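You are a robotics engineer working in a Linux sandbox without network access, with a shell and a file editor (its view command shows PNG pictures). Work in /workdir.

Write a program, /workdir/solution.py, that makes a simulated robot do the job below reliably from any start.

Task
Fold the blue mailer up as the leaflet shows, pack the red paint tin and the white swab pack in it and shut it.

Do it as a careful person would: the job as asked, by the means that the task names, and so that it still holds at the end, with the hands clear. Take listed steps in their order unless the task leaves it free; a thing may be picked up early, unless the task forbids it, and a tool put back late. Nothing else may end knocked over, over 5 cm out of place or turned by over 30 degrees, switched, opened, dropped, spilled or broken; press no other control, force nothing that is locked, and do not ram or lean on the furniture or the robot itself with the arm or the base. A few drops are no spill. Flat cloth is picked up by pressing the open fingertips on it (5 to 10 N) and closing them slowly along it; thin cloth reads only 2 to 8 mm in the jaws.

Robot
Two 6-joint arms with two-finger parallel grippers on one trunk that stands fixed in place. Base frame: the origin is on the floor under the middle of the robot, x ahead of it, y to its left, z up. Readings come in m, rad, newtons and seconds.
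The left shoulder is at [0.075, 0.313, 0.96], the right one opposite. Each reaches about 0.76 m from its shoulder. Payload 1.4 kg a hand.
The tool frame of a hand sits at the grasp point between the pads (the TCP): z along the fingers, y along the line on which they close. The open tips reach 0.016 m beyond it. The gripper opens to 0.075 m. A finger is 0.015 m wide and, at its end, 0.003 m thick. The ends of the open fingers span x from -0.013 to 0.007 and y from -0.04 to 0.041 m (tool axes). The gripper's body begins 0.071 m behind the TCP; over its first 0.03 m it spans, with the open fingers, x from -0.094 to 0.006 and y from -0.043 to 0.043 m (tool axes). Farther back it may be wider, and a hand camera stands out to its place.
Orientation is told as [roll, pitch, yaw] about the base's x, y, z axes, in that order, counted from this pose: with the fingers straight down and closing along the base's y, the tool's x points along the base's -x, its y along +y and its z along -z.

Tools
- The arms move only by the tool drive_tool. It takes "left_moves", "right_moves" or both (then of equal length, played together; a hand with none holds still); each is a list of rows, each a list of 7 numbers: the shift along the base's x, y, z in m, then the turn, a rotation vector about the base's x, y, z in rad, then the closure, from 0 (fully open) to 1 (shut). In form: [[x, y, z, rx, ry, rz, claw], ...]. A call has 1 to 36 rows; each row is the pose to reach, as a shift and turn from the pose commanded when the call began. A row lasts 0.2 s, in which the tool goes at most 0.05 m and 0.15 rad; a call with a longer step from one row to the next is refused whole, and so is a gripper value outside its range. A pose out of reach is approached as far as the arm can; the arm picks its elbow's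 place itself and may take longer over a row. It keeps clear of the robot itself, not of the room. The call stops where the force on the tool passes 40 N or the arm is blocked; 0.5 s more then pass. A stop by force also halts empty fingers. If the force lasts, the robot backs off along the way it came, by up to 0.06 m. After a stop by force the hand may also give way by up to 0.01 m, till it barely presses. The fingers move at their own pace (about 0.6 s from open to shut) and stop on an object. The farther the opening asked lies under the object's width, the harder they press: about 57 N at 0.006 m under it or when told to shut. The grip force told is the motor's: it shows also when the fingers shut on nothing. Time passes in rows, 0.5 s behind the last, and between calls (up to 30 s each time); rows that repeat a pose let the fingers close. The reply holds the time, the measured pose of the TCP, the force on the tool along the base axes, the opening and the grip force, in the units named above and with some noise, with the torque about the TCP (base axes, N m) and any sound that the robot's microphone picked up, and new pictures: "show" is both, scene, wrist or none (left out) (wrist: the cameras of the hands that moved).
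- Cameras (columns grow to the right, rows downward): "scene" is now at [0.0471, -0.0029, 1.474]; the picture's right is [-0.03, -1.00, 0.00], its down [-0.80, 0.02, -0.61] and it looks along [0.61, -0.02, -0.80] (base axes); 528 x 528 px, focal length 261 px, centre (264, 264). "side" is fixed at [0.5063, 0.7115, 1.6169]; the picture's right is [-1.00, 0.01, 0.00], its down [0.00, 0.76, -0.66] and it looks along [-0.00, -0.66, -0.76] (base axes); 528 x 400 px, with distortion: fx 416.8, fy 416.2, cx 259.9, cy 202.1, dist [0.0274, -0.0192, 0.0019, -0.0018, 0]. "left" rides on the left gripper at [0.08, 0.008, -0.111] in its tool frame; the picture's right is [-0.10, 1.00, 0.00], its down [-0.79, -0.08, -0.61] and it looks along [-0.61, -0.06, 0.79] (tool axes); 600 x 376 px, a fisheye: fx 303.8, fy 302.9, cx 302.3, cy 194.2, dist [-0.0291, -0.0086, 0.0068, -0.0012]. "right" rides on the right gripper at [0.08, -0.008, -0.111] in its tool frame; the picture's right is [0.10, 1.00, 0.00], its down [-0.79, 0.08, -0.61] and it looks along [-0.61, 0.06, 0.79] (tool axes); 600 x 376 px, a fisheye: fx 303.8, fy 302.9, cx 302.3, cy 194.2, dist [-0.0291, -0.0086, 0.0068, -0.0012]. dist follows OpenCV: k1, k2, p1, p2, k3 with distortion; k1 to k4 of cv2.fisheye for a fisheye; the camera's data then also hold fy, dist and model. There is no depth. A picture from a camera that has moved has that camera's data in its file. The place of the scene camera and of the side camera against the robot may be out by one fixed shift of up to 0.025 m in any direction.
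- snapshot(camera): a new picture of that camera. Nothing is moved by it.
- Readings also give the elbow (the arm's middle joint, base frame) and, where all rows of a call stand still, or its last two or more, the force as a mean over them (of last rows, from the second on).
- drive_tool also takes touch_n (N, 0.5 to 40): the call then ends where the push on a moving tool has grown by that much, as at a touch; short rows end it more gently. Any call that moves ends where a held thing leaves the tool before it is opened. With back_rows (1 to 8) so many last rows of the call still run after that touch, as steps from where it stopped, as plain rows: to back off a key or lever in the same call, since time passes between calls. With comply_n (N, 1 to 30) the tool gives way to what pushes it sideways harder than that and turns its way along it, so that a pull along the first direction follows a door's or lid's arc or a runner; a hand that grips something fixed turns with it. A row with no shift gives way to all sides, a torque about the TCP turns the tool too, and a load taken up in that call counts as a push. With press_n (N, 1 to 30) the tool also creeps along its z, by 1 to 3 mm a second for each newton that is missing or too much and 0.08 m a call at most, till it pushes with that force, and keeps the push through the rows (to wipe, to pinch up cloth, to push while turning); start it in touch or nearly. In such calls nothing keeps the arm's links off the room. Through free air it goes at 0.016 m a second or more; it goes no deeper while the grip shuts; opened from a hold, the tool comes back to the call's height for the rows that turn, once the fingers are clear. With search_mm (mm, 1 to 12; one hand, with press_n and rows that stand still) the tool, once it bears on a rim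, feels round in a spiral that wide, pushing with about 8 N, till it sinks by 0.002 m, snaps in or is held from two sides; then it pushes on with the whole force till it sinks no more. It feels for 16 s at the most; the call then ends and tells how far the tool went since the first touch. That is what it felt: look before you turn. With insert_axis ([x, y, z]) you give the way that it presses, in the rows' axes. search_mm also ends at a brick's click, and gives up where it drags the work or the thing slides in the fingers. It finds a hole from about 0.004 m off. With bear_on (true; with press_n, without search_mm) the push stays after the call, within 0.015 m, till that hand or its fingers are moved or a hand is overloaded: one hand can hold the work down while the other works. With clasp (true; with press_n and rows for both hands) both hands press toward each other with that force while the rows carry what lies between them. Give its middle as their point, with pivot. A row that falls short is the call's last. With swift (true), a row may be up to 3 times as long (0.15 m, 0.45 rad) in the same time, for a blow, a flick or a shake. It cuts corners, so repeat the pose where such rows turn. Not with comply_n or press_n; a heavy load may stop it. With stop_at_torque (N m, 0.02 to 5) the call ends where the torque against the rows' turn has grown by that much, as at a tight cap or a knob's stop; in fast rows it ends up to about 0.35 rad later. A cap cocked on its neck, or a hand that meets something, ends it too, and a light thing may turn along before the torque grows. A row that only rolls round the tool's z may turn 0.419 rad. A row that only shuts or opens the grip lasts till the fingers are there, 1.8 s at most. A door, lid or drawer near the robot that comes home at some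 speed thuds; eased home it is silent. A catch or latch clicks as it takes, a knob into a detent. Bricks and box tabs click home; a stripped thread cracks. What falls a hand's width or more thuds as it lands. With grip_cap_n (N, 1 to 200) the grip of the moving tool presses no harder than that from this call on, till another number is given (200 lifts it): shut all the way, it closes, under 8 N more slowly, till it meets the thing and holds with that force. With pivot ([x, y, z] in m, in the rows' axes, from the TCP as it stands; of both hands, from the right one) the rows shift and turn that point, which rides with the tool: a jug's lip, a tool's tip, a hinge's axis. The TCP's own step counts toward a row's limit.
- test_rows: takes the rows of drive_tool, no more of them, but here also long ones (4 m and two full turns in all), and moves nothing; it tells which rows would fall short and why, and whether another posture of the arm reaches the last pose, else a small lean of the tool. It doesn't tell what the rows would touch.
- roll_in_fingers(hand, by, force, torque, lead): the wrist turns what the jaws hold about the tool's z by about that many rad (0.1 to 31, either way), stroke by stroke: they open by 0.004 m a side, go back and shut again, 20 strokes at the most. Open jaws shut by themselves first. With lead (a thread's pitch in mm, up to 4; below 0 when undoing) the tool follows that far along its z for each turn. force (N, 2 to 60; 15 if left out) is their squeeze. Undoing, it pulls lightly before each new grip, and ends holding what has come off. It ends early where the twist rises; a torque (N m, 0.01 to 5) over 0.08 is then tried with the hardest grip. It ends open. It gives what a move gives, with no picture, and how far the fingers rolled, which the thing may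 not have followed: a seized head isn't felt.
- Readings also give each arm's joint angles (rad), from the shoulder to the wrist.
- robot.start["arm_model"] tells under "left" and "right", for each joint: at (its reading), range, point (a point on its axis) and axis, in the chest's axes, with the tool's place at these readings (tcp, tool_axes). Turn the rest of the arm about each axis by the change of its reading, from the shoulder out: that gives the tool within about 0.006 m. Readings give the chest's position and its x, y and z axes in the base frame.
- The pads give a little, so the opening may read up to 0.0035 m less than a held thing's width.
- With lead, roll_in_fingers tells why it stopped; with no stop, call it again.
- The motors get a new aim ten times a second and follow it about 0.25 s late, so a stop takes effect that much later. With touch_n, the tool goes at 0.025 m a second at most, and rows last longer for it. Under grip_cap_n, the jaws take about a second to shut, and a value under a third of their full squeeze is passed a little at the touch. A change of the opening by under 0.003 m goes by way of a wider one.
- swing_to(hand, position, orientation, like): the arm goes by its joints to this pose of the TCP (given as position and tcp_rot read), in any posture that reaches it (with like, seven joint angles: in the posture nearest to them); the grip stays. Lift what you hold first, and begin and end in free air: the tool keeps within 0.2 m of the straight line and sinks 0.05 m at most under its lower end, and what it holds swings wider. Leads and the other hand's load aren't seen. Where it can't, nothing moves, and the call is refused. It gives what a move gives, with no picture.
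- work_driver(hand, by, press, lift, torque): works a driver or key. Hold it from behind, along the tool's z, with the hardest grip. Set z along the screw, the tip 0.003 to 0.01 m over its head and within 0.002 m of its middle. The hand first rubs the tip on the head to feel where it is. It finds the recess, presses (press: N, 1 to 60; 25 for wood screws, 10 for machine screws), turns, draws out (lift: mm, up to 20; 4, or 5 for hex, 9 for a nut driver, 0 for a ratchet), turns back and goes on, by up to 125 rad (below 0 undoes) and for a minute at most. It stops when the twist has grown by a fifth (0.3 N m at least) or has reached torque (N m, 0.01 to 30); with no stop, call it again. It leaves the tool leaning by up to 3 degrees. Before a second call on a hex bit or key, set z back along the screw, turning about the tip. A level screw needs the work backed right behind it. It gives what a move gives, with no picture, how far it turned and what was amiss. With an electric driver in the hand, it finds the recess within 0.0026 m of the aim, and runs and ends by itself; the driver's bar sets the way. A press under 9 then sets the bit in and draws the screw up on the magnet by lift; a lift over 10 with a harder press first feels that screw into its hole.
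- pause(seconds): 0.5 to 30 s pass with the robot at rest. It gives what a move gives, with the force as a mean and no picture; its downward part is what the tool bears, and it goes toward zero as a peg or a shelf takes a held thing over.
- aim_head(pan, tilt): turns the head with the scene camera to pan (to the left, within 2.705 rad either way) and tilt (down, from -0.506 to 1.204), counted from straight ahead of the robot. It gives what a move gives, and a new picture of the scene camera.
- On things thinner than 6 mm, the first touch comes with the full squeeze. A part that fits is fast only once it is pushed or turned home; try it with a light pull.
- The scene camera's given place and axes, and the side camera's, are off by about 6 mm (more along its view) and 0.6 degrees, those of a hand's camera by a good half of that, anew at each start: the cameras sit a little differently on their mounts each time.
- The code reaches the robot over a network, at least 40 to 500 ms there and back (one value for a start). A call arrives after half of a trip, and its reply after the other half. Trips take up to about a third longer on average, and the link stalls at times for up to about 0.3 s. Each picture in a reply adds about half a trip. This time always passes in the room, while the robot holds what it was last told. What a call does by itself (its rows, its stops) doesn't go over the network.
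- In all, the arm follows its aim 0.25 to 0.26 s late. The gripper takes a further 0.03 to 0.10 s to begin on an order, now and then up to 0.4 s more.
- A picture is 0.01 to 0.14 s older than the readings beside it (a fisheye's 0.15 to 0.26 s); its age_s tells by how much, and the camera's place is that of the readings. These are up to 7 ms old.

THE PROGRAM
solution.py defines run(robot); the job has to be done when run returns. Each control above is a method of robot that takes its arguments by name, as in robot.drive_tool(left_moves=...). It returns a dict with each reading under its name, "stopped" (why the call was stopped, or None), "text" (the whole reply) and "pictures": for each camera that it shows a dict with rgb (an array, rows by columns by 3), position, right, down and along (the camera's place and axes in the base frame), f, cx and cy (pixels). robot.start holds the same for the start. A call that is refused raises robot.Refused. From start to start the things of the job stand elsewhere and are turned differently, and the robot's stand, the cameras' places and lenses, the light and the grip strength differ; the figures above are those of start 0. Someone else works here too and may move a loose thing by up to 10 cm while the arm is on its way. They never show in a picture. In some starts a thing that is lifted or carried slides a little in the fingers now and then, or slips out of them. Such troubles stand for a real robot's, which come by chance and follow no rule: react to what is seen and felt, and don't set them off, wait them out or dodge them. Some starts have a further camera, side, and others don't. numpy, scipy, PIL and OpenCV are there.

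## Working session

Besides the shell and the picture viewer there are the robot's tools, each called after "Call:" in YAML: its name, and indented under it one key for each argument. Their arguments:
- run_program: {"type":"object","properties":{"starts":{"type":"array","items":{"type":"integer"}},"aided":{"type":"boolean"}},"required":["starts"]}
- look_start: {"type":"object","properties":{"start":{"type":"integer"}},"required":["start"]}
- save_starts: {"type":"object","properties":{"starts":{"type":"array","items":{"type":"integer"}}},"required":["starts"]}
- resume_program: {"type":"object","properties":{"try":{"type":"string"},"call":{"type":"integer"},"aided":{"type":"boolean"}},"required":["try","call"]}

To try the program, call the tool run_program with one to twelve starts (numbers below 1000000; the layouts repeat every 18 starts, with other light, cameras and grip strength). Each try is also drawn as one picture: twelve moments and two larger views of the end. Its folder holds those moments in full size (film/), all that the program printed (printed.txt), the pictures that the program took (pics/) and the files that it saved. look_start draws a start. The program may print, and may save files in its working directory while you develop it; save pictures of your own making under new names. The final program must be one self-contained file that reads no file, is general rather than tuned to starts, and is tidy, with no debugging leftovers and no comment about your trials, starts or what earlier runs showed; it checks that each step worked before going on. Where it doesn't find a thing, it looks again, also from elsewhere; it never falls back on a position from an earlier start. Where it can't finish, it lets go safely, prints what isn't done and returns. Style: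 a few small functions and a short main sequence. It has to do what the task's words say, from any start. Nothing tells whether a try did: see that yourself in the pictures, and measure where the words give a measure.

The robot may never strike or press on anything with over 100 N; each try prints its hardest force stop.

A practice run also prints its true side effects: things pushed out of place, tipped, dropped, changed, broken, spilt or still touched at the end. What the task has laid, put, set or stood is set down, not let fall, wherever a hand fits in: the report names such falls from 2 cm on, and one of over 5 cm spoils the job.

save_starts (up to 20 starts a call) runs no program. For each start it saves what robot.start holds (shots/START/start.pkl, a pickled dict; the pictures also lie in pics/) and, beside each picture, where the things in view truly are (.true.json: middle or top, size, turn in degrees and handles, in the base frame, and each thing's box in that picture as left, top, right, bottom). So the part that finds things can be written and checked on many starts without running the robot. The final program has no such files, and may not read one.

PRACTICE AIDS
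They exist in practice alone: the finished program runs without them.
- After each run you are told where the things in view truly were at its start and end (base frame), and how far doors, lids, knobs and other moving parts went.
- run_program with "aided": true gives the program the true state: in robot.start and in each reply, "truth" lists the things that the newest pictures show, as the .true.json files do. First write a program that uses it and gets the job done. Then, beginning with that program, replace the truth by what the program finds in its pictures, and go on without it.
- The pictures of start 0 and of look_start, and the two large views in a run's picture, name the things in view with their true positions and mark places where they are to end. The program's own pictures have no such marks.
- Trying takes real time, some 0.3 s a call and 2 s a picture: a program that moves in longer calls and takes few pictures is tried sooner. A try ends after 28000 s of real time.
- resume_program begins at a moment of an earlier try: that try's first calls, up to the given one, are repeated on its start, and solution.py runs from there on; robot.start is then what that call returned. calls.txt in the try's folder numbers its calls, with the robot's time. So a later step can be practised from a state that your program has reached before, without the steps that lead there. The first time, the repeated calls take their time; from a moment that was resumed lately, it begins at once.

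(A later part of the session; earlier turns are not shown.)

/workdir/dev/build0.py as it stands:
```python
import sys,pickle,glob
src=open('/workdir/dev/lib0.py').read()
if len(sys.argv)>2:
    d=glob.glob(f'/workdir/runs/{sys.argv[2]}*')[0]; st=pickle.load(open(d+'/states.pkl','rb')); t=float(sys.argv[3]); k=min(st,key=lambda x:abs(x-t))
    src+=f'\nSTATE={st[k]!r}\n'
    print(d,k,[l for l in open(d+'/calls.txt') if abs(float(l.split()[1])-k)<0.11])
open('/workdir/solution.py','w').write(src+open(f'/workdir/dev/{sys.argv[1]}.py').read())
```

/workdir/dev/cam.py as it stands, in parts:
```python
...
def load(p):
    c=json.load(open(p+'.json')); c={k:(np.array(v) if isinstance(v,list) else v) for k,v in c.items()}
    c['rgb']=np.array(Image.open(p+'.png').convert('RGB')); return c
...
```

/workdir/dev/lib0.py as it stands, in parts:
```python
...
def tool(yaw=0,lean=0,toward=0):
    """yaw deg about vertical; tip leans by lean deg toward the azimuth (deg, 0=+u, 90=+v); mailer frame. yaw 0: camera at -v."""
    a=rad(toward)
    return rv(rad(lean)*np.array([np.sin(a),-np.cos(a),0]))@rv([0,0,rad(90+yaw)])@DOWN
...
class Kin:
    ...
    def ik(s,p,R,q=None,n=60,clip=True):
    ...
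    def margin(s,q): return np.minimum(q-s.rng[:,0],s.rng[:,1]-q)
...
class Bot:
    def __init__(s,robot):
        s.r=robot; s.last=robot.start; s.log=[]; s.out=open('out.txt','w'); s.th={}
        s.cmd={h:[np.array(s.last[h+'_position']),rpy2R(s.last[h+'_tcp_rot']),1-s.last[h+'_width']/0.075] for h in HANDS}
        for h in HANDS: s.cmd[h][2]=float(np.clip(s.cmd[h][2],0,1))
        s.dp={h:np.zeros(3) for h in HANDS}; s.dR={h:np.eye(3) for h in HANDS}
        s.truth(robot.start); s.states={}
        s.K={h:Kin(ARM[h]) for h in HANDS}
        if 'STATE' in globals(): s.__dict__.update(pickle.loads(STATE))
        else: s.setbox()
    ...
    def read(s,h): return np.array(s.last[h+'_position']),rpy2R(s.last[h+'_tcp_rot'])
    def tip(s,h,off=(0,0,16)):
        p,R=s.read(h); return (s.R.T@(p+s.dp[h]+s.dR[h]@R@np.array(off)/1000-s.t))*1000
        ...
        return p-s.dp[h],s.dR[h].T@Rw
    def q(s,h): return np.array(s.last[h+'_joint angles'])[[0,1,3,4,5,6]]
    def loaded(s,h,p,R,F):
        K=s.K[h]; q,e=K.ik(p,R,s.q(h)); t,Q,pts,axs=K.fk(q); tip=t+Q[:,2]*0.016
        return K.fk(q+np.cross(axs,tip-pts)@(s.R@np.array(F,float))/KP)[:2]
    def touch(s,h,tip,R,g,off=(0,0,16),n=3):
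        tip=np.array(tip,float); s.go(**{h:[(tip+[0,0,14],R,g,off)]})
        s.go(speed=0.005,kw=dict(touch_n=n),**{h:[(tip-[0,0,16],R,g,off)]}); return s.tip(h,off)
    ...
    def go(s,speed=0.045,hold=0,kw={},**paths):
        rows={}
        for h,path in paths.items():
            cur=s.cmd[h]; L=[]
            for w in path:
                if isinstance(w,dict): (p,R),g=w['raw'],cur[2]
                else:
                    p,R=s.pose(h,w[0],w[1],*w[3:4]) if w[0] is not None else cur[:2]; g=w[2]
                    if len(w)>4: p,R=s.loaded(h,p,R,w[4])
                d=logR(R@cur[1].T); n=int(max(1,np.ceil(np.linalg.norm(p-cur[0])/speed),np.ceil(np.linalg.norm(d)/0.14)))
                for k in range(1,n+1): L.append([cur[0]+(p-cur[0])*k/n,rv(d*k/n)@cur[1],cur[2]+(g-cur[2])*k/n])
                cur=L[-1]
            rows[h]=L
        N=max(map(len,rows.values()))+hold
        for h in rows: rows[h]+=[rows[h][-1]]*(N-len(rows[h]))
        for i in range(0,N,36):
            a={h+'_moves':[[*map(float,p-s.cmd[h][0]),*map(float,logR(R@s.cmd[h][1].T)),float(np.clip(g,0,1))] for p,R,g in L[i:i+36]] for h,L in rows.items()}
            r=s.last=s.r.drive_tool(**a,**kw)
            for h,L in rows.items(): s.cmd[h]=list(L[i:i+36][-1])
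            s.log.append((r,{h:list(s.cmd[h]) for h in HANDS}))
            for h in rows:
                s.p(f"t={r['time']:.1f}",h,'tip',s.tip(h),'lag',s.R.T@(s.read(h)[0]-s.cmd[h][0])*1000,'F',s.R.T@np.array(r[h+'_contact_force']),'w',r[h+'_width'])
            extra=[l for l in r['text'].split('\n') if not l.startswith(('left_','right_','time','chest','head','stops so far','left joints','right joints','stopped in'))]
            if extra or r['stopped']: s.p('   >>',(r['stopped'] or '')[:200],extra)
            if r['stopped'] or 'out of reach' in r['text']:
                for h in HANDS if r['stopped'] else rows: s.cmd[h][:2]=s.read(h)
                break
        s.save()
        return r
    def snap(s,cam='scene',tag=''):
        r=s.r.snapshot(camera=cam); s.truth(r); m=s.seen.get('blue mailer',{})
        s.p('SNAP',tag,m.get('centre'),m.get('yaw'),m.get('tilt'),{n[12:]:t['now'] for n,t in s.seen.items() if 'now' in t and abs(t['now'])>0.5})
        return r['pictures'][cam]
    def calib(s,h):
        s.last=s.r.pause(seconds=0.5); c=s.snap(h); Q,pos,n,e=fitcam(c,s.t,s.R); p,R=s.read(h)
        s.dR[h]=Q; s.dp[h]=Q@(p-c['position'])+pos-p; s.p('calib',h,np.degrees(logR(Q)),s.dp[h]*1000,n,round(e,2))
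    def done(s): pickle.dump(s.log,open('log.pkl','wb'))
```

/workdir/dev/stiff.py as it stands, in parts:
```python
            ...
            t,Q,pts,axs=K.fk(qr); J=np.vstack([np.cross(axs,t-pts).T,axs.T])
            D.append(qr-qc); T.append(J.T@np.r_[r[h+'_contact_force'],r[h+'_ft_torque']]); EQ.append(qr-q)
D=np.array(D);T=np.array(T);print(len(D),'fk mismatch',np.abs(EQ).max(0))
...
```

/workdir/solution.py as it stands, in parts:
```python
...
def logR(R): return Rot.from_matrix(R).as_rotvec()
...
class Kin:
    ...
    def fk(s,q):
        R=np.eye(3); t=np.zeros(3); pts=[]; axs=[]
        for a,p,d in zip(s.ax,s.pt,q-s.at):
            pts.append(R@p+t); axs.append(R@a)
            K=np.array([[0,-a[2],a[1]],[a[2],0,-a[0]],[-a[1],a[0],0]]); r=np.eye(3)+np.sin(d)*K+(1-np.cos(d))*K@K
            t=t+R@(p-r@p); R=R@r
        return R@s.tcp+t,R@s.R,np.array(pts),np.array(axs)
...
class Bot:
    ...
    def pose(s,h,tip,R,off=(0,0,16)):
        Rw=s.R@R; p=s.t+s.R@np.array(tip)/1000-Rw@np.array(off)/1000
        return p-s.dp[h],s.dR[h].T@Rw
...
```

Call:
resume_program:
  try: "014_start10"
  call: 26
  aided: true

```text
start 10: the program ran to its end; ended at 60 s after 18 calls; force stops 0; side effects: kit box is still touched; picture: runs/015_start10/film.png
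truly, at the start (base frame, m): blue mailer middle [0.344, -0.004, 0.741], turned -76.0 degrees; red paint tin middle [0.382, 0.308, 0.749], turned 156.0 degrees; blue mailer inside top [0.348, -0.003, 0.743], turned -76.0 degrees; white swab pack middle [0.27, -0.332, 0.75], turned -10.0 degrees; blue mailer right wall top middle [0.385, -0.166, 0.741], turned to 0.0 degrees (shut 90.0, open 0.0); blue mailer right inner wall middle [0.394, -0.2, 0.741], turned to 0.0 degrees (shut 90.0, open 0.0); blue mailer right outer wall middle [0.376, -0.131, 0.741], turned to -0.0 degrees (shut 90.0, open 0.0); blue mailer right front ear middle [0.287, -0.144, 0.741], turned to -0.0 degrees (shut 90.0, open 0.0); blue mailer right back ear middle [0.461, -0.1, 0.741], turned to 0.0 degrees (shut 90.0, open 0.0); blue mailer left front ear middle [0.227, 0.091, 0.741], turned to -0.0 degrees (shut 90.0, open 0.0); blue mailer left outer wall middle [0.312, 0.123, 0.741], turned to -0.0 degrees (shut 90.0, open 0.0); blue mailer left wall top middle [0.303, 0.157, 0.741], turned to 0.0 degrees (shut 90.0, open 0.0); blue mailer front wall middle [0.256, -0.027, 0.741], turned to 0.0 degrees (shut 90.0, open 0.0); blue mailer left inner wall middle [0.294, 0.192, 0.741], turned to 0.0 degrees (shut 90.0, open 0.0); blue mailer left back ear middle [0.402, 0.135, 0.741], turned to 0.0 degrees (shut 90.0, open 0.0); blue mailer back wall middle [0.433, 0.018, 0.741], turned to -0.0 degrees (shut 90.0, open 0.0)
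truly, at the end (base frame, m): blue mailer middle [0.344, -0.005, 0.741], turned -76.0 degrees; red paint tin middle [0.382, 0.308, 0.749], turned 156.0 degrees; blue mailer inside top [0.348, -0.004, 0.743], turned -76.0 degrees; white swab pack middle [0.27, -0.332, 0.75], turned -10.0 degrees; blue mailer right inner wall middle [0.394, -0.2, 0.742], turned to -0.6 degrees (shut 90.0, open 0.0); blue mailer back wall middle [0.433, 0.018, 0.741], turned to 0.0 degrees (shut 90.0, open 0.0); blue mailer front wall middle [0.256, -0.027, 0.742], turned to 0.0 degrees (shut 90.0, open 0.0); blue mailer right wall top middle [0.385, -0.166, 0.742], turned to -0.7 degrees (shut 90.0, open 0.0); blue mailer left outer wall middle [0.312, 0.122, 0.741], turned to 0.0 degrees (shut 90.0, open 0.0); blue mailer right outer wall middle [0.376, -0.131, 0.742], turned to 0.6 degrees (shut 90.0, open 0.0); blue mailer left back ear middle [0.401, 0.135, 0.741], turned to 0.0 degrees (shut 90.0, open 0.0); blue mailer left front ear middle [0.227, 0.091, 0.742], turned to 0.0 degrees (shut 90.0, open 0.0); blue mailer left wall top middle [0.303, 0.157, 0.742], turned to -0.0 degrees (shut 90.0, open 0.0); blue mailer right front ear middle [0.287, -0.144, 0.742], turned to 0.0 degrees (shut 90.0, open 0.0); blue mailer right back ear middle [0.461, -0.1, 0.742], turned to 0.0 degrees (shut 90.0, open 0.0); blue mailer left inner wall middle [0.294, 0.191, 0.742], turned to -0.0 degrees (shut 90.0, open 0.0)
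truly, parts that move: blue mailer right wall top turns from 90 (shut) to 0 (open) degrees: 0 at the start, -0.7 to 11.3 on the way, -0.7 at the end; blue mailer right inner wall turns from 90 (shut) to 0 (open) degrees: 0 at the start, -0.6 to 11.2 on the way, -0.6 at the end; blue mailer right outer wall turns from 90 (shut) to 0 (open) degrees: -0 at the start, -0 to 3.6 on the way, 0.6 at the end; blue mailer right front ear turns from 90 (shut) to 0 (open) degrees: -0 at the start, -0 to -0 on the way, 0 at the end; blue mailer right back ear turns from 90 (shut) to 0 (open) degrees: 0 at the start, 0 to 0 on the way, 0 at the end; blue mailer left front ear turns from 90 (shut) to 0 (open) degrees: -0 at the start, -0 to -0 on the way, 0 at the end; blue mailer left outer wall turns from 90 (shut) to 0 (open) degrees: -0 at the start, -0 to -0 on the way, 0 at the end; blue mailer left wall top turns from 90 (shut) to 0 (open) degrees: 0 at the start, 0 to 0 on the way, -0 at the end
```

```bash
cd /workdir; cat $(ls -d runs/* | tail -1)/out.txt | cut -c1-170; python3 dev/mon.py 014 2 0.9 right@0,1
```

```text
[219.7   9.4  17.4]
t=38.1 right tip [166.7   0.8  27. ] lag [ 4.5 -1.5 -5.4] F [ 0.9  2.3 -1.2] w 0.0305
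[181.8   9.6  28.5]
SNAP (220, 26) [0.344, -0.005, 0.741] -76.0 0 {'right wall top': -0.7, 'right inner wall': -0.6, 'right outer wall': 0.7}
t=40.4 right tip [158.3  -0.7  37. ] lag [ 2.5 -3.4 -6.1] F [ 0.8  0.4 -2.5] w 0.0305
[173.3   8.2  38.1]
SNAP (214, 36) [0.344, -0.005, 0.741] -76.0 0 {'right wall top': -0.7, 'right inner wall': -0.6, 'right outer wall': 0.7}
t=42.5 right tip [153.3  -2.7  44.8] lag [ 1.1 -3.4 -5.3] F [ 0.4 -0.8 -1.8] w 0.0305
[168.4   6.1  46. ]
SNAP (205, 46) [0.344, -0.005, 0.741] -76.0 0 {'right wall top': -0.7, 'right outer wall': 0.7, 'right inner wall': -0.6}
t=44.8 right tip [143.6  -1.4  55. ] lag [ 1.2 -3.7 -5.3] F [ 0.3  0.4 -2. ] w 0.0305
[158.8   7.2  56.5]
SNAP (190, 56) [0.344, -0.005, 0.741] -76.0 0 {'right wall top': -0.7, 'right outer wall': 0.7, 'right inner wall': -0.6}
t=47.4 right tip [123.4  -4.   59.2] lag [ 0.6 -3.6 -5. ] F [ 0.6 -1.8 -1.9] w 0.0305
[138.5   4.6  60.6]
SNAP (170, 62) [0.344, -0.005, 0.741] -76.0 0 {'right outer wall': 0.7, 'right wall top': -0.7, 'right inner wall': -0.6}
t=50.1 right tip [104.   -1.6  63.8] lag [ 1.6 -2.2 -1.8] F [0.6 0.4 0.4] w 0.0305
[119.2   6.9  65.3]
SNAP (150, 62) [0.344, -0.005, 0.741] -76.0 0 {'right outer wall': 0.6, 'right wall top': -0.7, 'right inner wall': -0.6}
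t=52.9 right tip [78.3 -1.  67.5] lag [ 1.7 -2.7  0.3] F [ 1.1 -1.4  0.6] w 0.0305
[93.5  7.6 69. ]
SNAP (125, 62) [0.344, -0.005, 0.741] -76.0 0 {'right outer wall': 0.6, 'right wall top': -0.7, 'right inner wall': -0.6}
t=55.7 right tip [57.6 -0.6 67.9] lag [ 1.7 -2.9 -0.5] F [ 1.1 -1.8  1.1] w 0.0305
[72.7  8.  69.5]
SNAP (105, 62) [0.344, -0.005, 0.741] -76.0 0 {'right outer wall': 0.6, 'right wall top': -0.7, 'right inner wall': -0.6}
t=59.4 right tip [203.9   5.3  58.3] lag [-0.6  3.2 -0.7] F [-1.2  0.2  0.9] w 0.0305
SNAP released [0.344, -0.005, 0.741] -76.0 0 {'right inner wall': -0.6, 'right wall top': -0.7, 'right outer wall': 0.6}
```

View /workdir/pics/a.png

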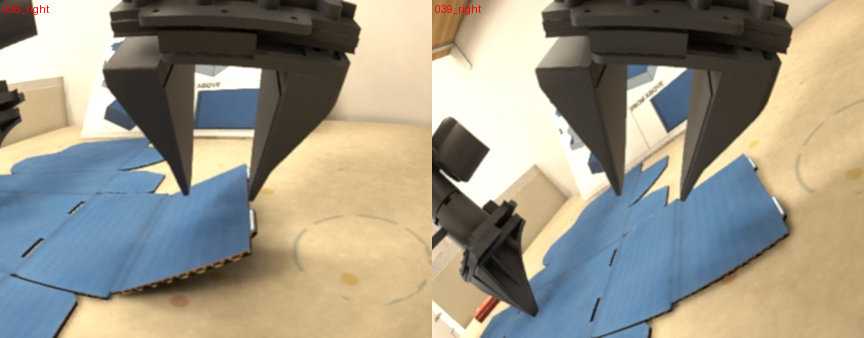

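```bash
cd /workdir; python3 - <<'E'
s=open('dev/lib0.py').read()
s=s.replace("def loaded(s,h,p,R,F):","def loaded(s,h,p,R,F,off=(0,0,16)):").replace("tip=t+Q[:,2]*0.016","tip=t+Q@np.array(off)/1000").replace("s.loaded(h,p,R,w[4])","s.loaded(h,p,R,w[4],w[3])")
open('dev/lib0.py','w').write(s)
E
cat > dev/e3.py <<'E'
def run(robot):
    b=Bot(robot); L,R='left','right'
    T=lambda a: tool(0,a,0); sg=np.sign(tool()[:,1]@[1,0,0])
    b.go(left=[((60,60,200),T(10),0),((100,87,60),T(0),0)]); b.calib(L)
    w=68; g=1-w/75; off=(0,-sg*w/2,16)
    p=b.touch(L,(86,87,3),T(-2),g,off); b.p('touch',p); b.snap(L,'touch')
    b.go(hold=2,left=[((86,87,p[2]),T(-2),g,off,(0,0,-16))]); b.snap(L,'press')
    b.go(hold=6,kw=dict(grip_cap_n=10),left=[(None,None,1)]); b.snap(L,'closed')
    w=b.last['left_width']*1000; p=b.tip(L,(0,-sg*w/2,16)); b.p('inner',p,w)
    for A in ((3,20),(20,40),(40,55)):
        b.go(left=[((p[0],p[1],p[2]+2),T(a),1,(0,-sg*w/2,16),(0,0,-16)) for a in range(A[0],A[1]+1,3)]); b.snap(L,A)
    b.go(hold=2,left=[(None,None,0)]); b.snap(L,'open')
    b.go(left=[((100,87,90),T(30),0)]); b.snap(L,'released')
    b.done()
E
python3 dev/build0.py e3
```

```text
(no output)
```

Call:
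run_program:
  starts: [10]
  aided: true

```text
start 10: the program ran to its end; ended at 32 s after 20 calls; force stops 0; side effects: none; picture: runs/016_start10/film.png
truly, at the start (base frame, m): blue mailer middle [0.344, -0.004, 0.741], turned -76.0 degrees; red paint tin middle [0.382, 0.308, 0.749], turned 156.0 degrees; blue mailer inside top [0.348, -0.003, 0.743], turned -76.0 degrees; white swab pack middle [0.27, -0.332, 0.75], turned -10.0 degrees; blue mailer right wall top middle [0.385, -0.166, 0.741], turned to 0.0 degrees (shut 90.0, open 0.0); blue mailer right inner wall middle [0.394, -0.2, 0.741], turned to 0.0 degrees (shut 90.0, open 0.0); blue mailer right outer wall middle [0.376, -0.131, 0.741], turned to -0.0 degrees (shut 90.0, open 0.0); blue mailer right front ear middle [0.287, -0.144, 0.741], turned to -0.0 degrees (shut 90.0, open 0.0); blue mailer right back ear middle [0.461, -0.1, 0.741], turned to 0.0 degrees (shut 90.0, open 0.0); blue mailer left front ear middle [0.227, 0.091, 0.741], turned to -0.0 degrees (shut 90.0, open 0.0); blue mailer left outer wall middle [0.312, 0.123, 0.741], turned to -0.0 degrees (shut 90.0, open 0.0); blue mailer left wall top middle [0.303, 0.157, 0.741], turned to 0.0 degrees (shut 90.0, open 0.0); blue mailer front wall middle [0.256, -0.027, 0.741], turned to 0.0 degrees (shut 90.0, open 0.0); blue mailer left inner wall middle [0.294, 0.192, 0.741], turned to 0.0 degrees (shut 90.0, open 0.0); blue mailer left back ear middle [0.402, 0.135, 0.741], turned to 0.0 degrees (shut 90.0, open 0.0); blue mailer back wall middle [0.433, 0.018, 0.741], turned to -0.0 degrees (shut 90.0, open 0.0)
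truly, at the end (base frame, m): blue mailer middle [0.344, 0.0, 0.742], turned -76.0 degrees; red paint tin middle [0.382, 0.308, 0.749], turned 156.0 degrees; blue mailer inside top [0.347, 0.001, 0.743], turned -76.0 degrees; white swab pack middle [0.27, -0.332, 0.75], turned -10.0 degrees; blue mailer right back ear middle [0.461, -0.096, 0.742], turned to 0.0 degrees (shut 90.0, open 0.0); blue mailer right outer wall middle [0.376, -0.127, 0.742], turned to 0.0 degrees (shut 90.0, open 0.0); blue mailer back wall middle [0.432, 0.022, 0.741], turned to 0.0 degrees (shut 90.0, open 0.0); blue mailer right lid wing middle [0.547, -0.063, 0.742], turned to 0.0 degrees (shut 90.0, open 0.0); blue mailer right wall top middle [0.384, -0.162, 0.742], turned to -0.0 degrees (shut 90.0, open 0.0); blue mailer right inner wall middle [0.393, -0.196, 0.742], turned to -0.0 degrees (shut 90.0, open 0.0); blue mailer lid middle [0.519, 0.044, 0.742], turned to 0.0 degrees (shut 90.0, open 0.0); blue mailer right front ear middle [0.286, -0.14, 0.742], turned to 0.0 degrees (shut 90.0, open 0.0); blue mailer front wall middle [0.255, -0.023, 0.742], turned to 0.0 degrees (shut 90.0, open 0.0); blue mailer tuck flap middle [0.603, 0.065, 0.742], turned to -0.0 degrees (shut 90.0, open 0.0); blue mailer left back ear middle [0.401, 0.139, 0.742], turned to 0.0 degrees (shut 90.0, open 0.0); blue mailer left lid wing middle [0.493, 0.152, 0.742], turned to 0.0 degrees (shut 90.0, open 0.0)
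truly, parts that move: blue mailer right wall top turns from 90 (shut) to 0 (open) degrees: 0 at the start, 0 to 0 on the way, -0 at the end; blue mailer right inner wall turns from 90 (shut) to 0 (open) degrees: 0 at the start, 0 to 0 on the way, -0 at the end; blue mailer right outer wall turns from 90 (shut) to 0 (open) degrees: -0 at the start, -0 to -0 on the way, 0 at the end; blue mailer right front ear turns from 90 (shut) to 0 (open) degrees: -0 at the start, -0 to -0 on the way, 0 at the end; blue mailer right back ear turns from 90 (shut) to 0 (open) degrees: 0 at the start, 0 to 0 on the way, 0 at the end; blue mailer left front ear turns from 90 (shut) to 0 (open) degrees: -0 at the start, -0 to -0 on the way, -0 at the end; blue mailer left outer wall turns from 90 (shut) to 0 (open) degrees: -0 at the start, -0 to -0 on the way, 0 at the end; blue mailer left wall top turns from 90 (shut) to 0 (open) degrees: 0 at the start, 0 to 0 on the way, 0 at the end
```

```bash
cd /workdir; cat $(ls -d runs/* | tail -1)/out.txt | cut -c1-200; python3 dev/mon.py last 3 0.8 left@1:
```

```text
t=1.9 left tip [ 62.7  61.3 209.5] lag [-41.  -26.7 149.1] F [-6.9 -5.9 -4.3] w 0.075
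   >>  ['left hand out of reach, approached as far as the arm can: row 5 (row 5: joint 4 at its end (1 is at the shoulder); short by 0.016 m and 0.017 rad)']
SNAP  [0.344, -0.004, 0.741] -76.0 0 {}
calib left [ 3.5 -0.7 -1.7] [  5.7   6.3 -16.4] 218 0.47
t=5.9 left tip [ 70.5  74.  145.3] lag [-52.2 -13.9 129.3] F [-4.4 -3.  -2.7] w 0.072
   >>  ['left hand out of reach, approached as far as the arm can: row 2 (row 2: joint 4 at its end (1 is at the shoulder); short by 0.029 m and 0.035 rad)']
t=7.2 left tip [ 72.9  76.8 140. ] lag [-49.9 -11.1 154. ] F [ 3.4  2.4 -0.2] w 0.068
   >> stopped in row 2 (left hand): the force on the tool changed by as much as was asked; the commanded pose now lies on the row's line, as far along as the tool got []
touch [ 39.2  78.2 135.3]
SNAP touch [0.344, -0.004, 0.741] -76.0 0 {}
t=9.9 left tip [62.9 56.8 40.9] lag [-4.6 -3.2  3.9] F [0.4 1.  1.3] w 0.068
SNAP press [0.344, -0.004, 0.741] -76.0 0 {}
t=17.0 left tip [61.8 55.5 36. ] lag [-5.6 -4.5 -1. ] F [-2.7 -2.  -1.1] w 0.0
SNAP closed [0.344, -0.004, 0.741] -76.0 0 {}
inner [61.8 55.5 36. ] 0.0
t=20.1 left tip [35.  45.3 -8.4] lag [31.2 10.1 29.7] F [4.7 2.6 7.6] w 0.0
SNAP (3, 20) [0.344, -0.004, 0.741] -76.0 0 {}
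t=23.2 left tip [33.6 45.2 -6. ] lag [37.4 18.8 44.4] F [ 2.5  3.5 10.1] w 0.0
SNAP (20, 40) [0.344, -0.004, 0.741] -76.0 0 {}
t=26.3 left tip [34.8 42.2 -4.4] lag [29.7 18.1 52.7] F [-1.1 -1.1 11. ] w 0.0
SNAP (40, 55) [0.344, -0.004, 0.741] -76.0 0 {}
t=28.9 left tip [53.1 43.9 24.6] lag [46.9 20.1 80.3] F [-1.5  0.6 16.2] w 0.0738
SNAP open [0.344, -0.004, 0.741] -76.0 0 {}
t=31.6 left tip [96.3 83.  97. ] lag [-3.7 -3.8  7. ] F [-5.3 -5.4 -0.9] w 0.075
SNAP released [0.344, 0.0, 0.742] -76.0 0 {}
```

View /workdir/pics/a.png

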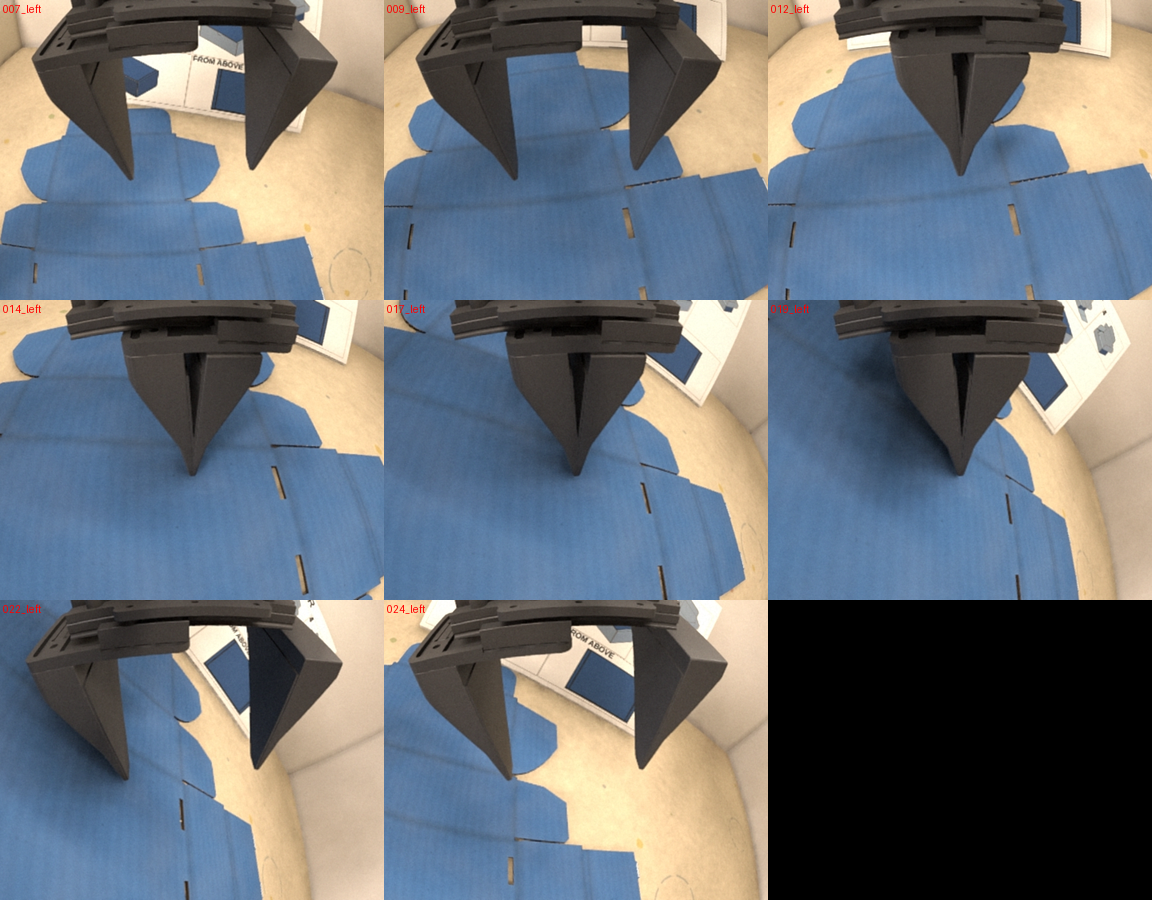

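```bash
cd /workdir; cat > dev/dry.py <<'E'
# kinematic dry run: python3 dev/dry.py START
import sys,pickle,json,os,numpy as np
os.makedirs('/tmp/dry',exist_ok=True); os.chdir('/tmp/dry')
G={'DRY':True}; exec(open('/workdir/solution.py').read(),G)
Rot,rv,DOWN=G['Rot'],G['rv'],G['DOWN']
class R:
    class Refused(Exception): pass
    def __init__(s,n):
        s.start=pickle.load(open(f'/workdir/shots/{n}/start.pkl','rb'))
        s.T=json.load(open(f'/workdir/shots/{n}/pics/000_scene.true.json')); s.start['truth']=s.T
        s.K={h:G['Kin'](G['ARM'][h]) for h in G['HANDS']}; s.t=0
        s.q={h:np.array(s.start[h+'_joint angles'])[[0,1,3,4,5,6]] for h in s.K}
        s.c={h:[np.array(s.start[h+'_position']),G['rpy2R'](s.start[h+'_tcp_rot']),0] for h in s.K}
    def rep(s):
        r=dict(time=s.t,text='',stopped=None,truth=s.T,pictures={k:None for k in ('left','right','scene','side')})
        for h,(p,Q,g) in s.c.items():
            r.update({h+'_position':p,h+'_tcp_rot':Rot.from_matrix(Q@DOWN).as_euler('xyz'),h+'_width':0.075*(1-g),h+'_contact_force':[0,0,0],h+'_ft_torque':[0,0,0],h+'_finger_force':0,h+'_joint angles':np.insert(s.q[h],2,0)})
        return r
    def drive_tool(s,**k):
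        for h in s.K:
            p0,R0,_=s.c[h]; bad=[]
            for i,w in enumerate(k.get(h+'_moves',[])):
                p,Q=p0+w[:3],rv(w[3:6])@R0; s.q[h],e=s.K[h].ik(p,Q,s.q[h]); s.c[h]=[p,Q,w[6]]
                m=s.K[h].margin(s.q[h])
                if e>1e-3 or m.min()<0.03: bad.append((i,round(e*1000,1),int(m.argmin()),round(m.min(),2)))
            if bad: print(f't={s.t:.1f}',h,'UNREACH',len(bad),max(bad,key=lambda b:b[1]),'p',np.round(s.c[h][0],3))
        s.t+=0.2*len(k.get('left_moves',k.get('right_moves')))+0.8
        return s.rep()
    def snapshot(s,**k): s.t+=0.5; return s.rep()
    def pause(s,seconds): s.t+=seconds; return s.rep()
    def aim_head(s,**k): return s.rep()
r=R(int(sys.argv[1])); G['run'](r); print('time',r.t)
E
python3 - <<'E'
s=open('dev/lib0.py').read()
s=s.replace("    def calib(s,h):\n","    def calib(s,h):\n        if 'DRY' in globals(): return\n")
open('dev/lib0.py','w').write(s)
s=open('dev/e3.py').read().replace("L,R='left','right'","L='right'").replace('left=','right=').replace("'left_width'","'right_width'").replace("((60,60,200),T(10),0)","((150,0,200),T(0),0)")
open('dev/e3.py','w').write(s)
E
python3 dev/build0.py e3; python3 dev/dry.py 10
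```

```text
t=20.5 right UNREACH 2 (5, np.float64(89.1), 3, np.float64(0.01)) p [ 0.5 -0.1  0.8]
time 22.999999999999996
```

```bash
cd /workdir; sed -i 's/(40,55)/(40,46)/' dev/e3.py; python3 dev/build0.py e3; python3 dev/dry.py 10
```

```text
t=19.9 right UNREACH 2 (5, np.float64(41.6), 3, np.float64(0.0)) p [ 0.5 -0.1  0.8]
time 22.399999999999995
```

Call:
run_program:
  starts: [10]
  aided: true

```text
start 10: the program ran to its end; ended at 33 s after 20 calls; force stops 0; side effects: kit box right back ear is still touched; picture: runs/017_start10/film.png
truly, at the start (base frame, m): blue mailer middle [0.344, -0.004, 0.741], turned -76.0 degrees; red paint tin middle [0.382, 0.308, 0.749], turned 156.0 degrees; blue mailer inside top [0.348, -0.003, 0.743], turned -76.0 degrees; white swab pack middle [0.27, -0.332, 0.75], turned -10.0 degrees; blue mailer right wall top middle [0.385, -0.166, 0.741], turned to 0.0 degrees (shut 90.0, open 0.0); blue mailer right inner wall middle [0.394, -0.2, 0.741], turned to 0.0 degrees (shut 90.0, open 0.0); blue mailer right outer wall middle [0.376, -0.131, 0.741], turned to -0.0 degrees (shut 90.0, open 0.0); blue mailer right front ear middle [0.287, -0.144, 0.741], turned to -0.0 degrees (shut 90.0, open 0.0); blue mailer right back ear middle [0.461, -0.1, 0.741], turned to 0.0 degrees (shut 90.0, open 0.0); blue mailer left front ear middle [0.227, 0.091, 0.741], turned to -0.0 degrees (shut 90.0, open 0.0); blue mailer left outer wall middle [0.312, 0.123, 0.741], turned to -0.0 degrees (shut 90.0, open 0.0); blue mailer left wall top middle [0.303, 0.157, 0.741], turned to 0.0 degrees (shut 90.0, open 0.0); blue mailer front wall middle [0.256, -0.027, 0.741], turned to 0.0 degrees (shut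 90.0, open 0.0); blue mailer left inner wall middle [0.294, 0.192, 0.741], turned to 0.0 degrees (shut 90.0, open 0.0); blue mailer left back ear middle [0.402, 0.135, 0.741], turned to 0.0 degrees (shut 90.0, open 0.0); blue mailer back wall middle [0.433, 0.018, 0.741], turned to -0.0 degrees (shut 90.0, open 0.0)
truly, at the end (base frame, m): blue mailer middle [0.338, -0.003, 0.742], turned -77.0 degrees; red paint tin middle [0.382, 0.308, 0.749], turned 156.0 degrees; blue mailer inside top [0.342, -0.003, 0.743], turned -77.0 degrees; white swab pack middle [0.27, -0.332, 0.75], turned -10.0 degrees; blue mailer right back ear middle [0.452, -0.102, 0.741], turned to 0.0 degrees (shut 90.0, open 0.0); blue mailer right outer wall middle [0.367, -0.131, 0.742], turned to 0.0 degrees (shut 90.0, open 0.0); blue mailer right wall top middle [0.374, -0.166, 0.742], turned to -0.0 degrees (shut 90.0, open 0.0); blue mailer right inner wall middle [0.382, -0.201, 0.742], turned to -0.0 degrees (shut 90.0, open 0.0); blue mailer right lid wing middle [0.54, -0.072, 0.742], turned to 0.1 degrees (shut 90.0, open 0.0); blue mailer back wall middle [0.427, 0.017, 0.741], turned to 0.0 degrees (shut 90.0, open 0.0); blue mailer right front ear middle [0.276, -0.141, 0.742], turned to 0.0 degrees (shut 90.0, open 0.0); blue mailer lid middle [0.515, 0.036, 0.742], turned to -0.0 degrees (shut 90.0, open 0.0); blue mailer front wall middle [0.249, -0.023, 0.742], turned to -0.0 degrees (shut 90.0, open 0.0); blue mailer tuck flap middle [0.599, 0.055, 0.742], turned to -0.0 degrees (shut 90.0, open 0.0); blue mailer left back ear middle [0.399, 0.135, 0.742], turned to 0.0 degrees (shut 90.0, open 0.0); blue mailer left lid wing middle [0.491, 0.145, 0.742], turned to 0.0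 degrees (shut 90.0, open 0.0)
truly, parts that move: blue mailer right wall top turns from 90 (shut) to 0 (open) degrees: 0 at the start, 0 to 0 on the way, -0 at the end; blue mailer right inner wall turns from 90 (shut) to 0 (open) degrees: 0 at the start, 0 to 0 on the way, -0 at the end; blue mailer right outer wall turns from 90 (shut) to 0 (open) degrees: -0 at the start, -0 to 0.1 on the way, 0 at the end; blue mailer right front ear turns from 90 (shut) to 0 (open) degrees: -0 at the start, -0 to -0 on the way, 0 at the end; blue mailer right back ear turns from 90 (shut) to 0 (open) degrees: 0 at the start, 0 to 0.1 on the way, 0 at the end; blue mailer left front ear turns from 90 (shut) to 0 (open) degrees: -0 at the start, -0 to -0 on the way, -0 at the end; blue mailer left outer wall turns from 90 (shut) to 0 (open) degrees: -0 at the start, -0 to -0 on the way, -0 at the end; blue mailer left wall top turns from 90 (shut) to 0 (open) degrees: 0 at the start, 0 to 0 on the way, 0 at the end
```

```bash
cd /workdir; cat $(ls -d runs/* | tail -1)/out.txt | cut -c1-200; python3 dev/mon.py last 4 0.7 right@1:
```

```text
t=2.1 right tip [101.8  83.8  66.7] lag [ 1.9 -3.1  6.7] F [ 1.6 -6.1 -0.2] w 0.075
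SNAP  [0.344, -0.004, 0.741] -76.0 0 {}
calib right [ 2.2 -6.2 -2.2] [-5.  15.3 -4.5] 181 0.47
t=5.9 right tip [120.2  88.6  22.2] lag [0.1 1.4 6.4] F [ 1.1 -6.3  1.3] w 0.068
t=7.5 right tip [120.5  86.8  16.8] lag [ 0.4 -0.3 31. ] F [-0.3 -0.3 -0.3] w 0.068
   >> stopped in row 3 (right hand): the force on the tool changed by as much as was asked; the commanded pose now lies on the row's line, as far along as the tool got []
touch [86.5 87.  17.6]
SNAP touch [0.344, -0.004, 0.741] -76.0 0 {}
t=10.1 right tip [124.7  81.3   2.3] lag [-10.5  11.2  42.6] F [ 1.5 -6.5 13.6] w 0.068
SNAP press [0.344, -0.004, 0.742] -76.0 0 {}
t=18.0 right tip [121.4  81.5   2.1] lag [-13.5  11.5  42.4] F [-0.3 -2.  14.8] w 0.047
SNAP closed [0.345, -0.006, 0.742] -76.0 0 {}
inner [97.9 81.6  2.7] 47.0
t=21.3 right tip [111.9  84.1   8.8] lag [-5.6 16.9 55.4] F [-2.4  5.6 18. ] w 0.0228
SNAP (3, 20) [0.346, -0.008, 0.742] -76.0 0 {}
t=24.5 right tip [107.   80.8  -5.3] lag [ 0.5 21.2 46.8] F [-3.4  4.9 13.9] w 0.0
SNAP (20, 40) [0.346, -0.012, 0.742] -76.0 0 {}
t=27.0 right tip [105.9  85.7   9.3] lag [-2.  36.2 54.1] F [ 0.  -1.6 16. ] w 0.0
SNAP (40, 46) [0.346, -0.012, 0.742] -76.0 0 {}
t=29.6 right tip [128.9  83.9  35.7] lag [19.7 34.7 79.3] F [ 1.4  3.  20.8] w 0.0737
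SNAP open [0.346, -0.012, 0.742] -76.0 0 {}
t=31.7 right tip [124.3  71.6  30.1] lag [ 22.3 -16.  -61.3] F [-0.9  8.4  4.3] w 0.0746
   >>  ['right hand out of reach, approached as far as the arm can: row 2 (row 2: joint 4 at its end (1 is at the shoulder); short by 0.013 m and 0.017 rad)']
SNAP released [0.338, -0.003, 0.742] -77.0 0 {}
```

View /workdir/pics/a.png

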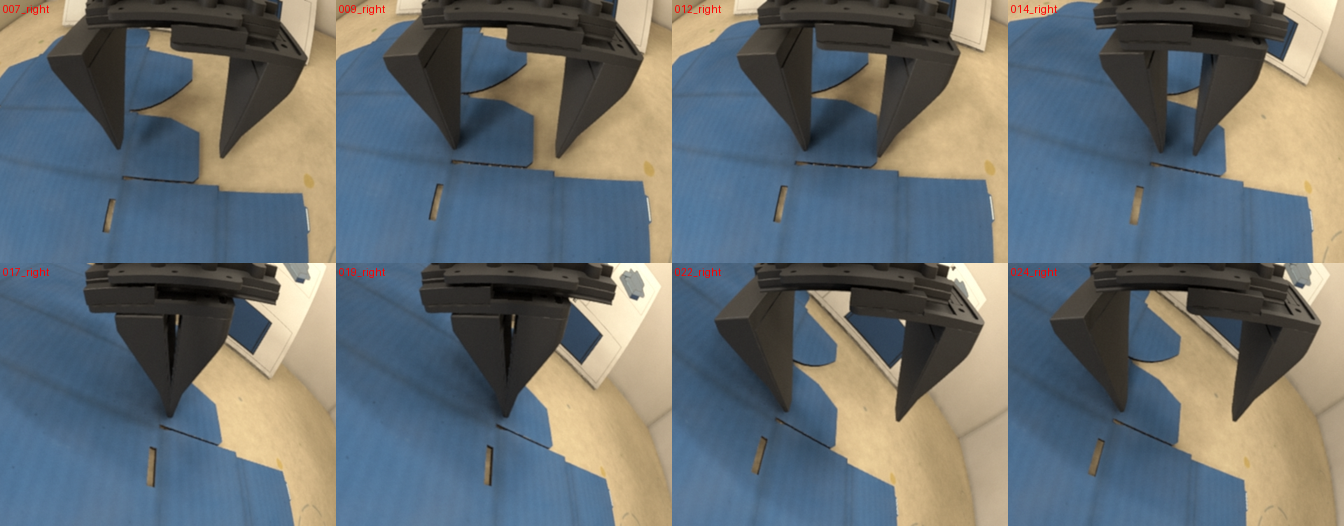

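```bash
cd /workdir
cat > dev/e4.py <<'E'
def run(robot):
    b=Bot(robot); rng=np.random.default_rng(int(abs(b.t[0])*1e4)); q={h:b.q(h) for h in HANDS}
    def pick(h):
        sg=1 if h=='right' else -1
        while True:
            tip=np.array([sg*rng.uniform(110,220),rng.uniform(-30,140),rng.uniform(50,150)])
            T=tool(sg*rng.uniform(-20,100),rng.uniform(0,55),90+sg*rng.uniform(-30,100))
            p,R=b.pose(h,tip,T); K=b.K[h]; qq,e=K.ik(p,R,q[h]); w=K.fk(qq)[2]
            ok=e<1e-4 and K.margin(qq).min()>0.15 and w[3:,0].min()>0.23 and p[0]>0.3 and (p+R@[.09,0,-.12])[0]>0.2
            ok=ok and min((p+R@[x,0,z])[2] for x,z in((.1,-.12),(-.095,-.055)))>0.79
            c=b.cmd[h]; qq2=q[h]
            for f in np.linspace(0,1,8):
                if not ok: break
                qq2,e=K.ik(c[0]+(p-c[0])*f,rv(f*logR(R@c[1].T))@c[1],qq2); ok=e<1e-4 and K.margin(qq2).min()>0.05
            if ok: q[h]=qq2; return [(tip,T,rng.choice([0,0.5,1]))]
    for i in range(22): b.go(hold=2,kw=dict(show='wrist'),left=pick('left'),right=pick('right'))
    b.done()
E
python3 dev/build0.py e4; python3 dev/dry.py 10;python3 dev/dry.py 12; python3 dev/dry.py 28 2>&1 | tail -1
```

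```text
time 65.0
time 61.400000000000006
FileNotFoundError: [Errno 2] No such file or directory: '/workdir/shots/28/start.pkl'
```

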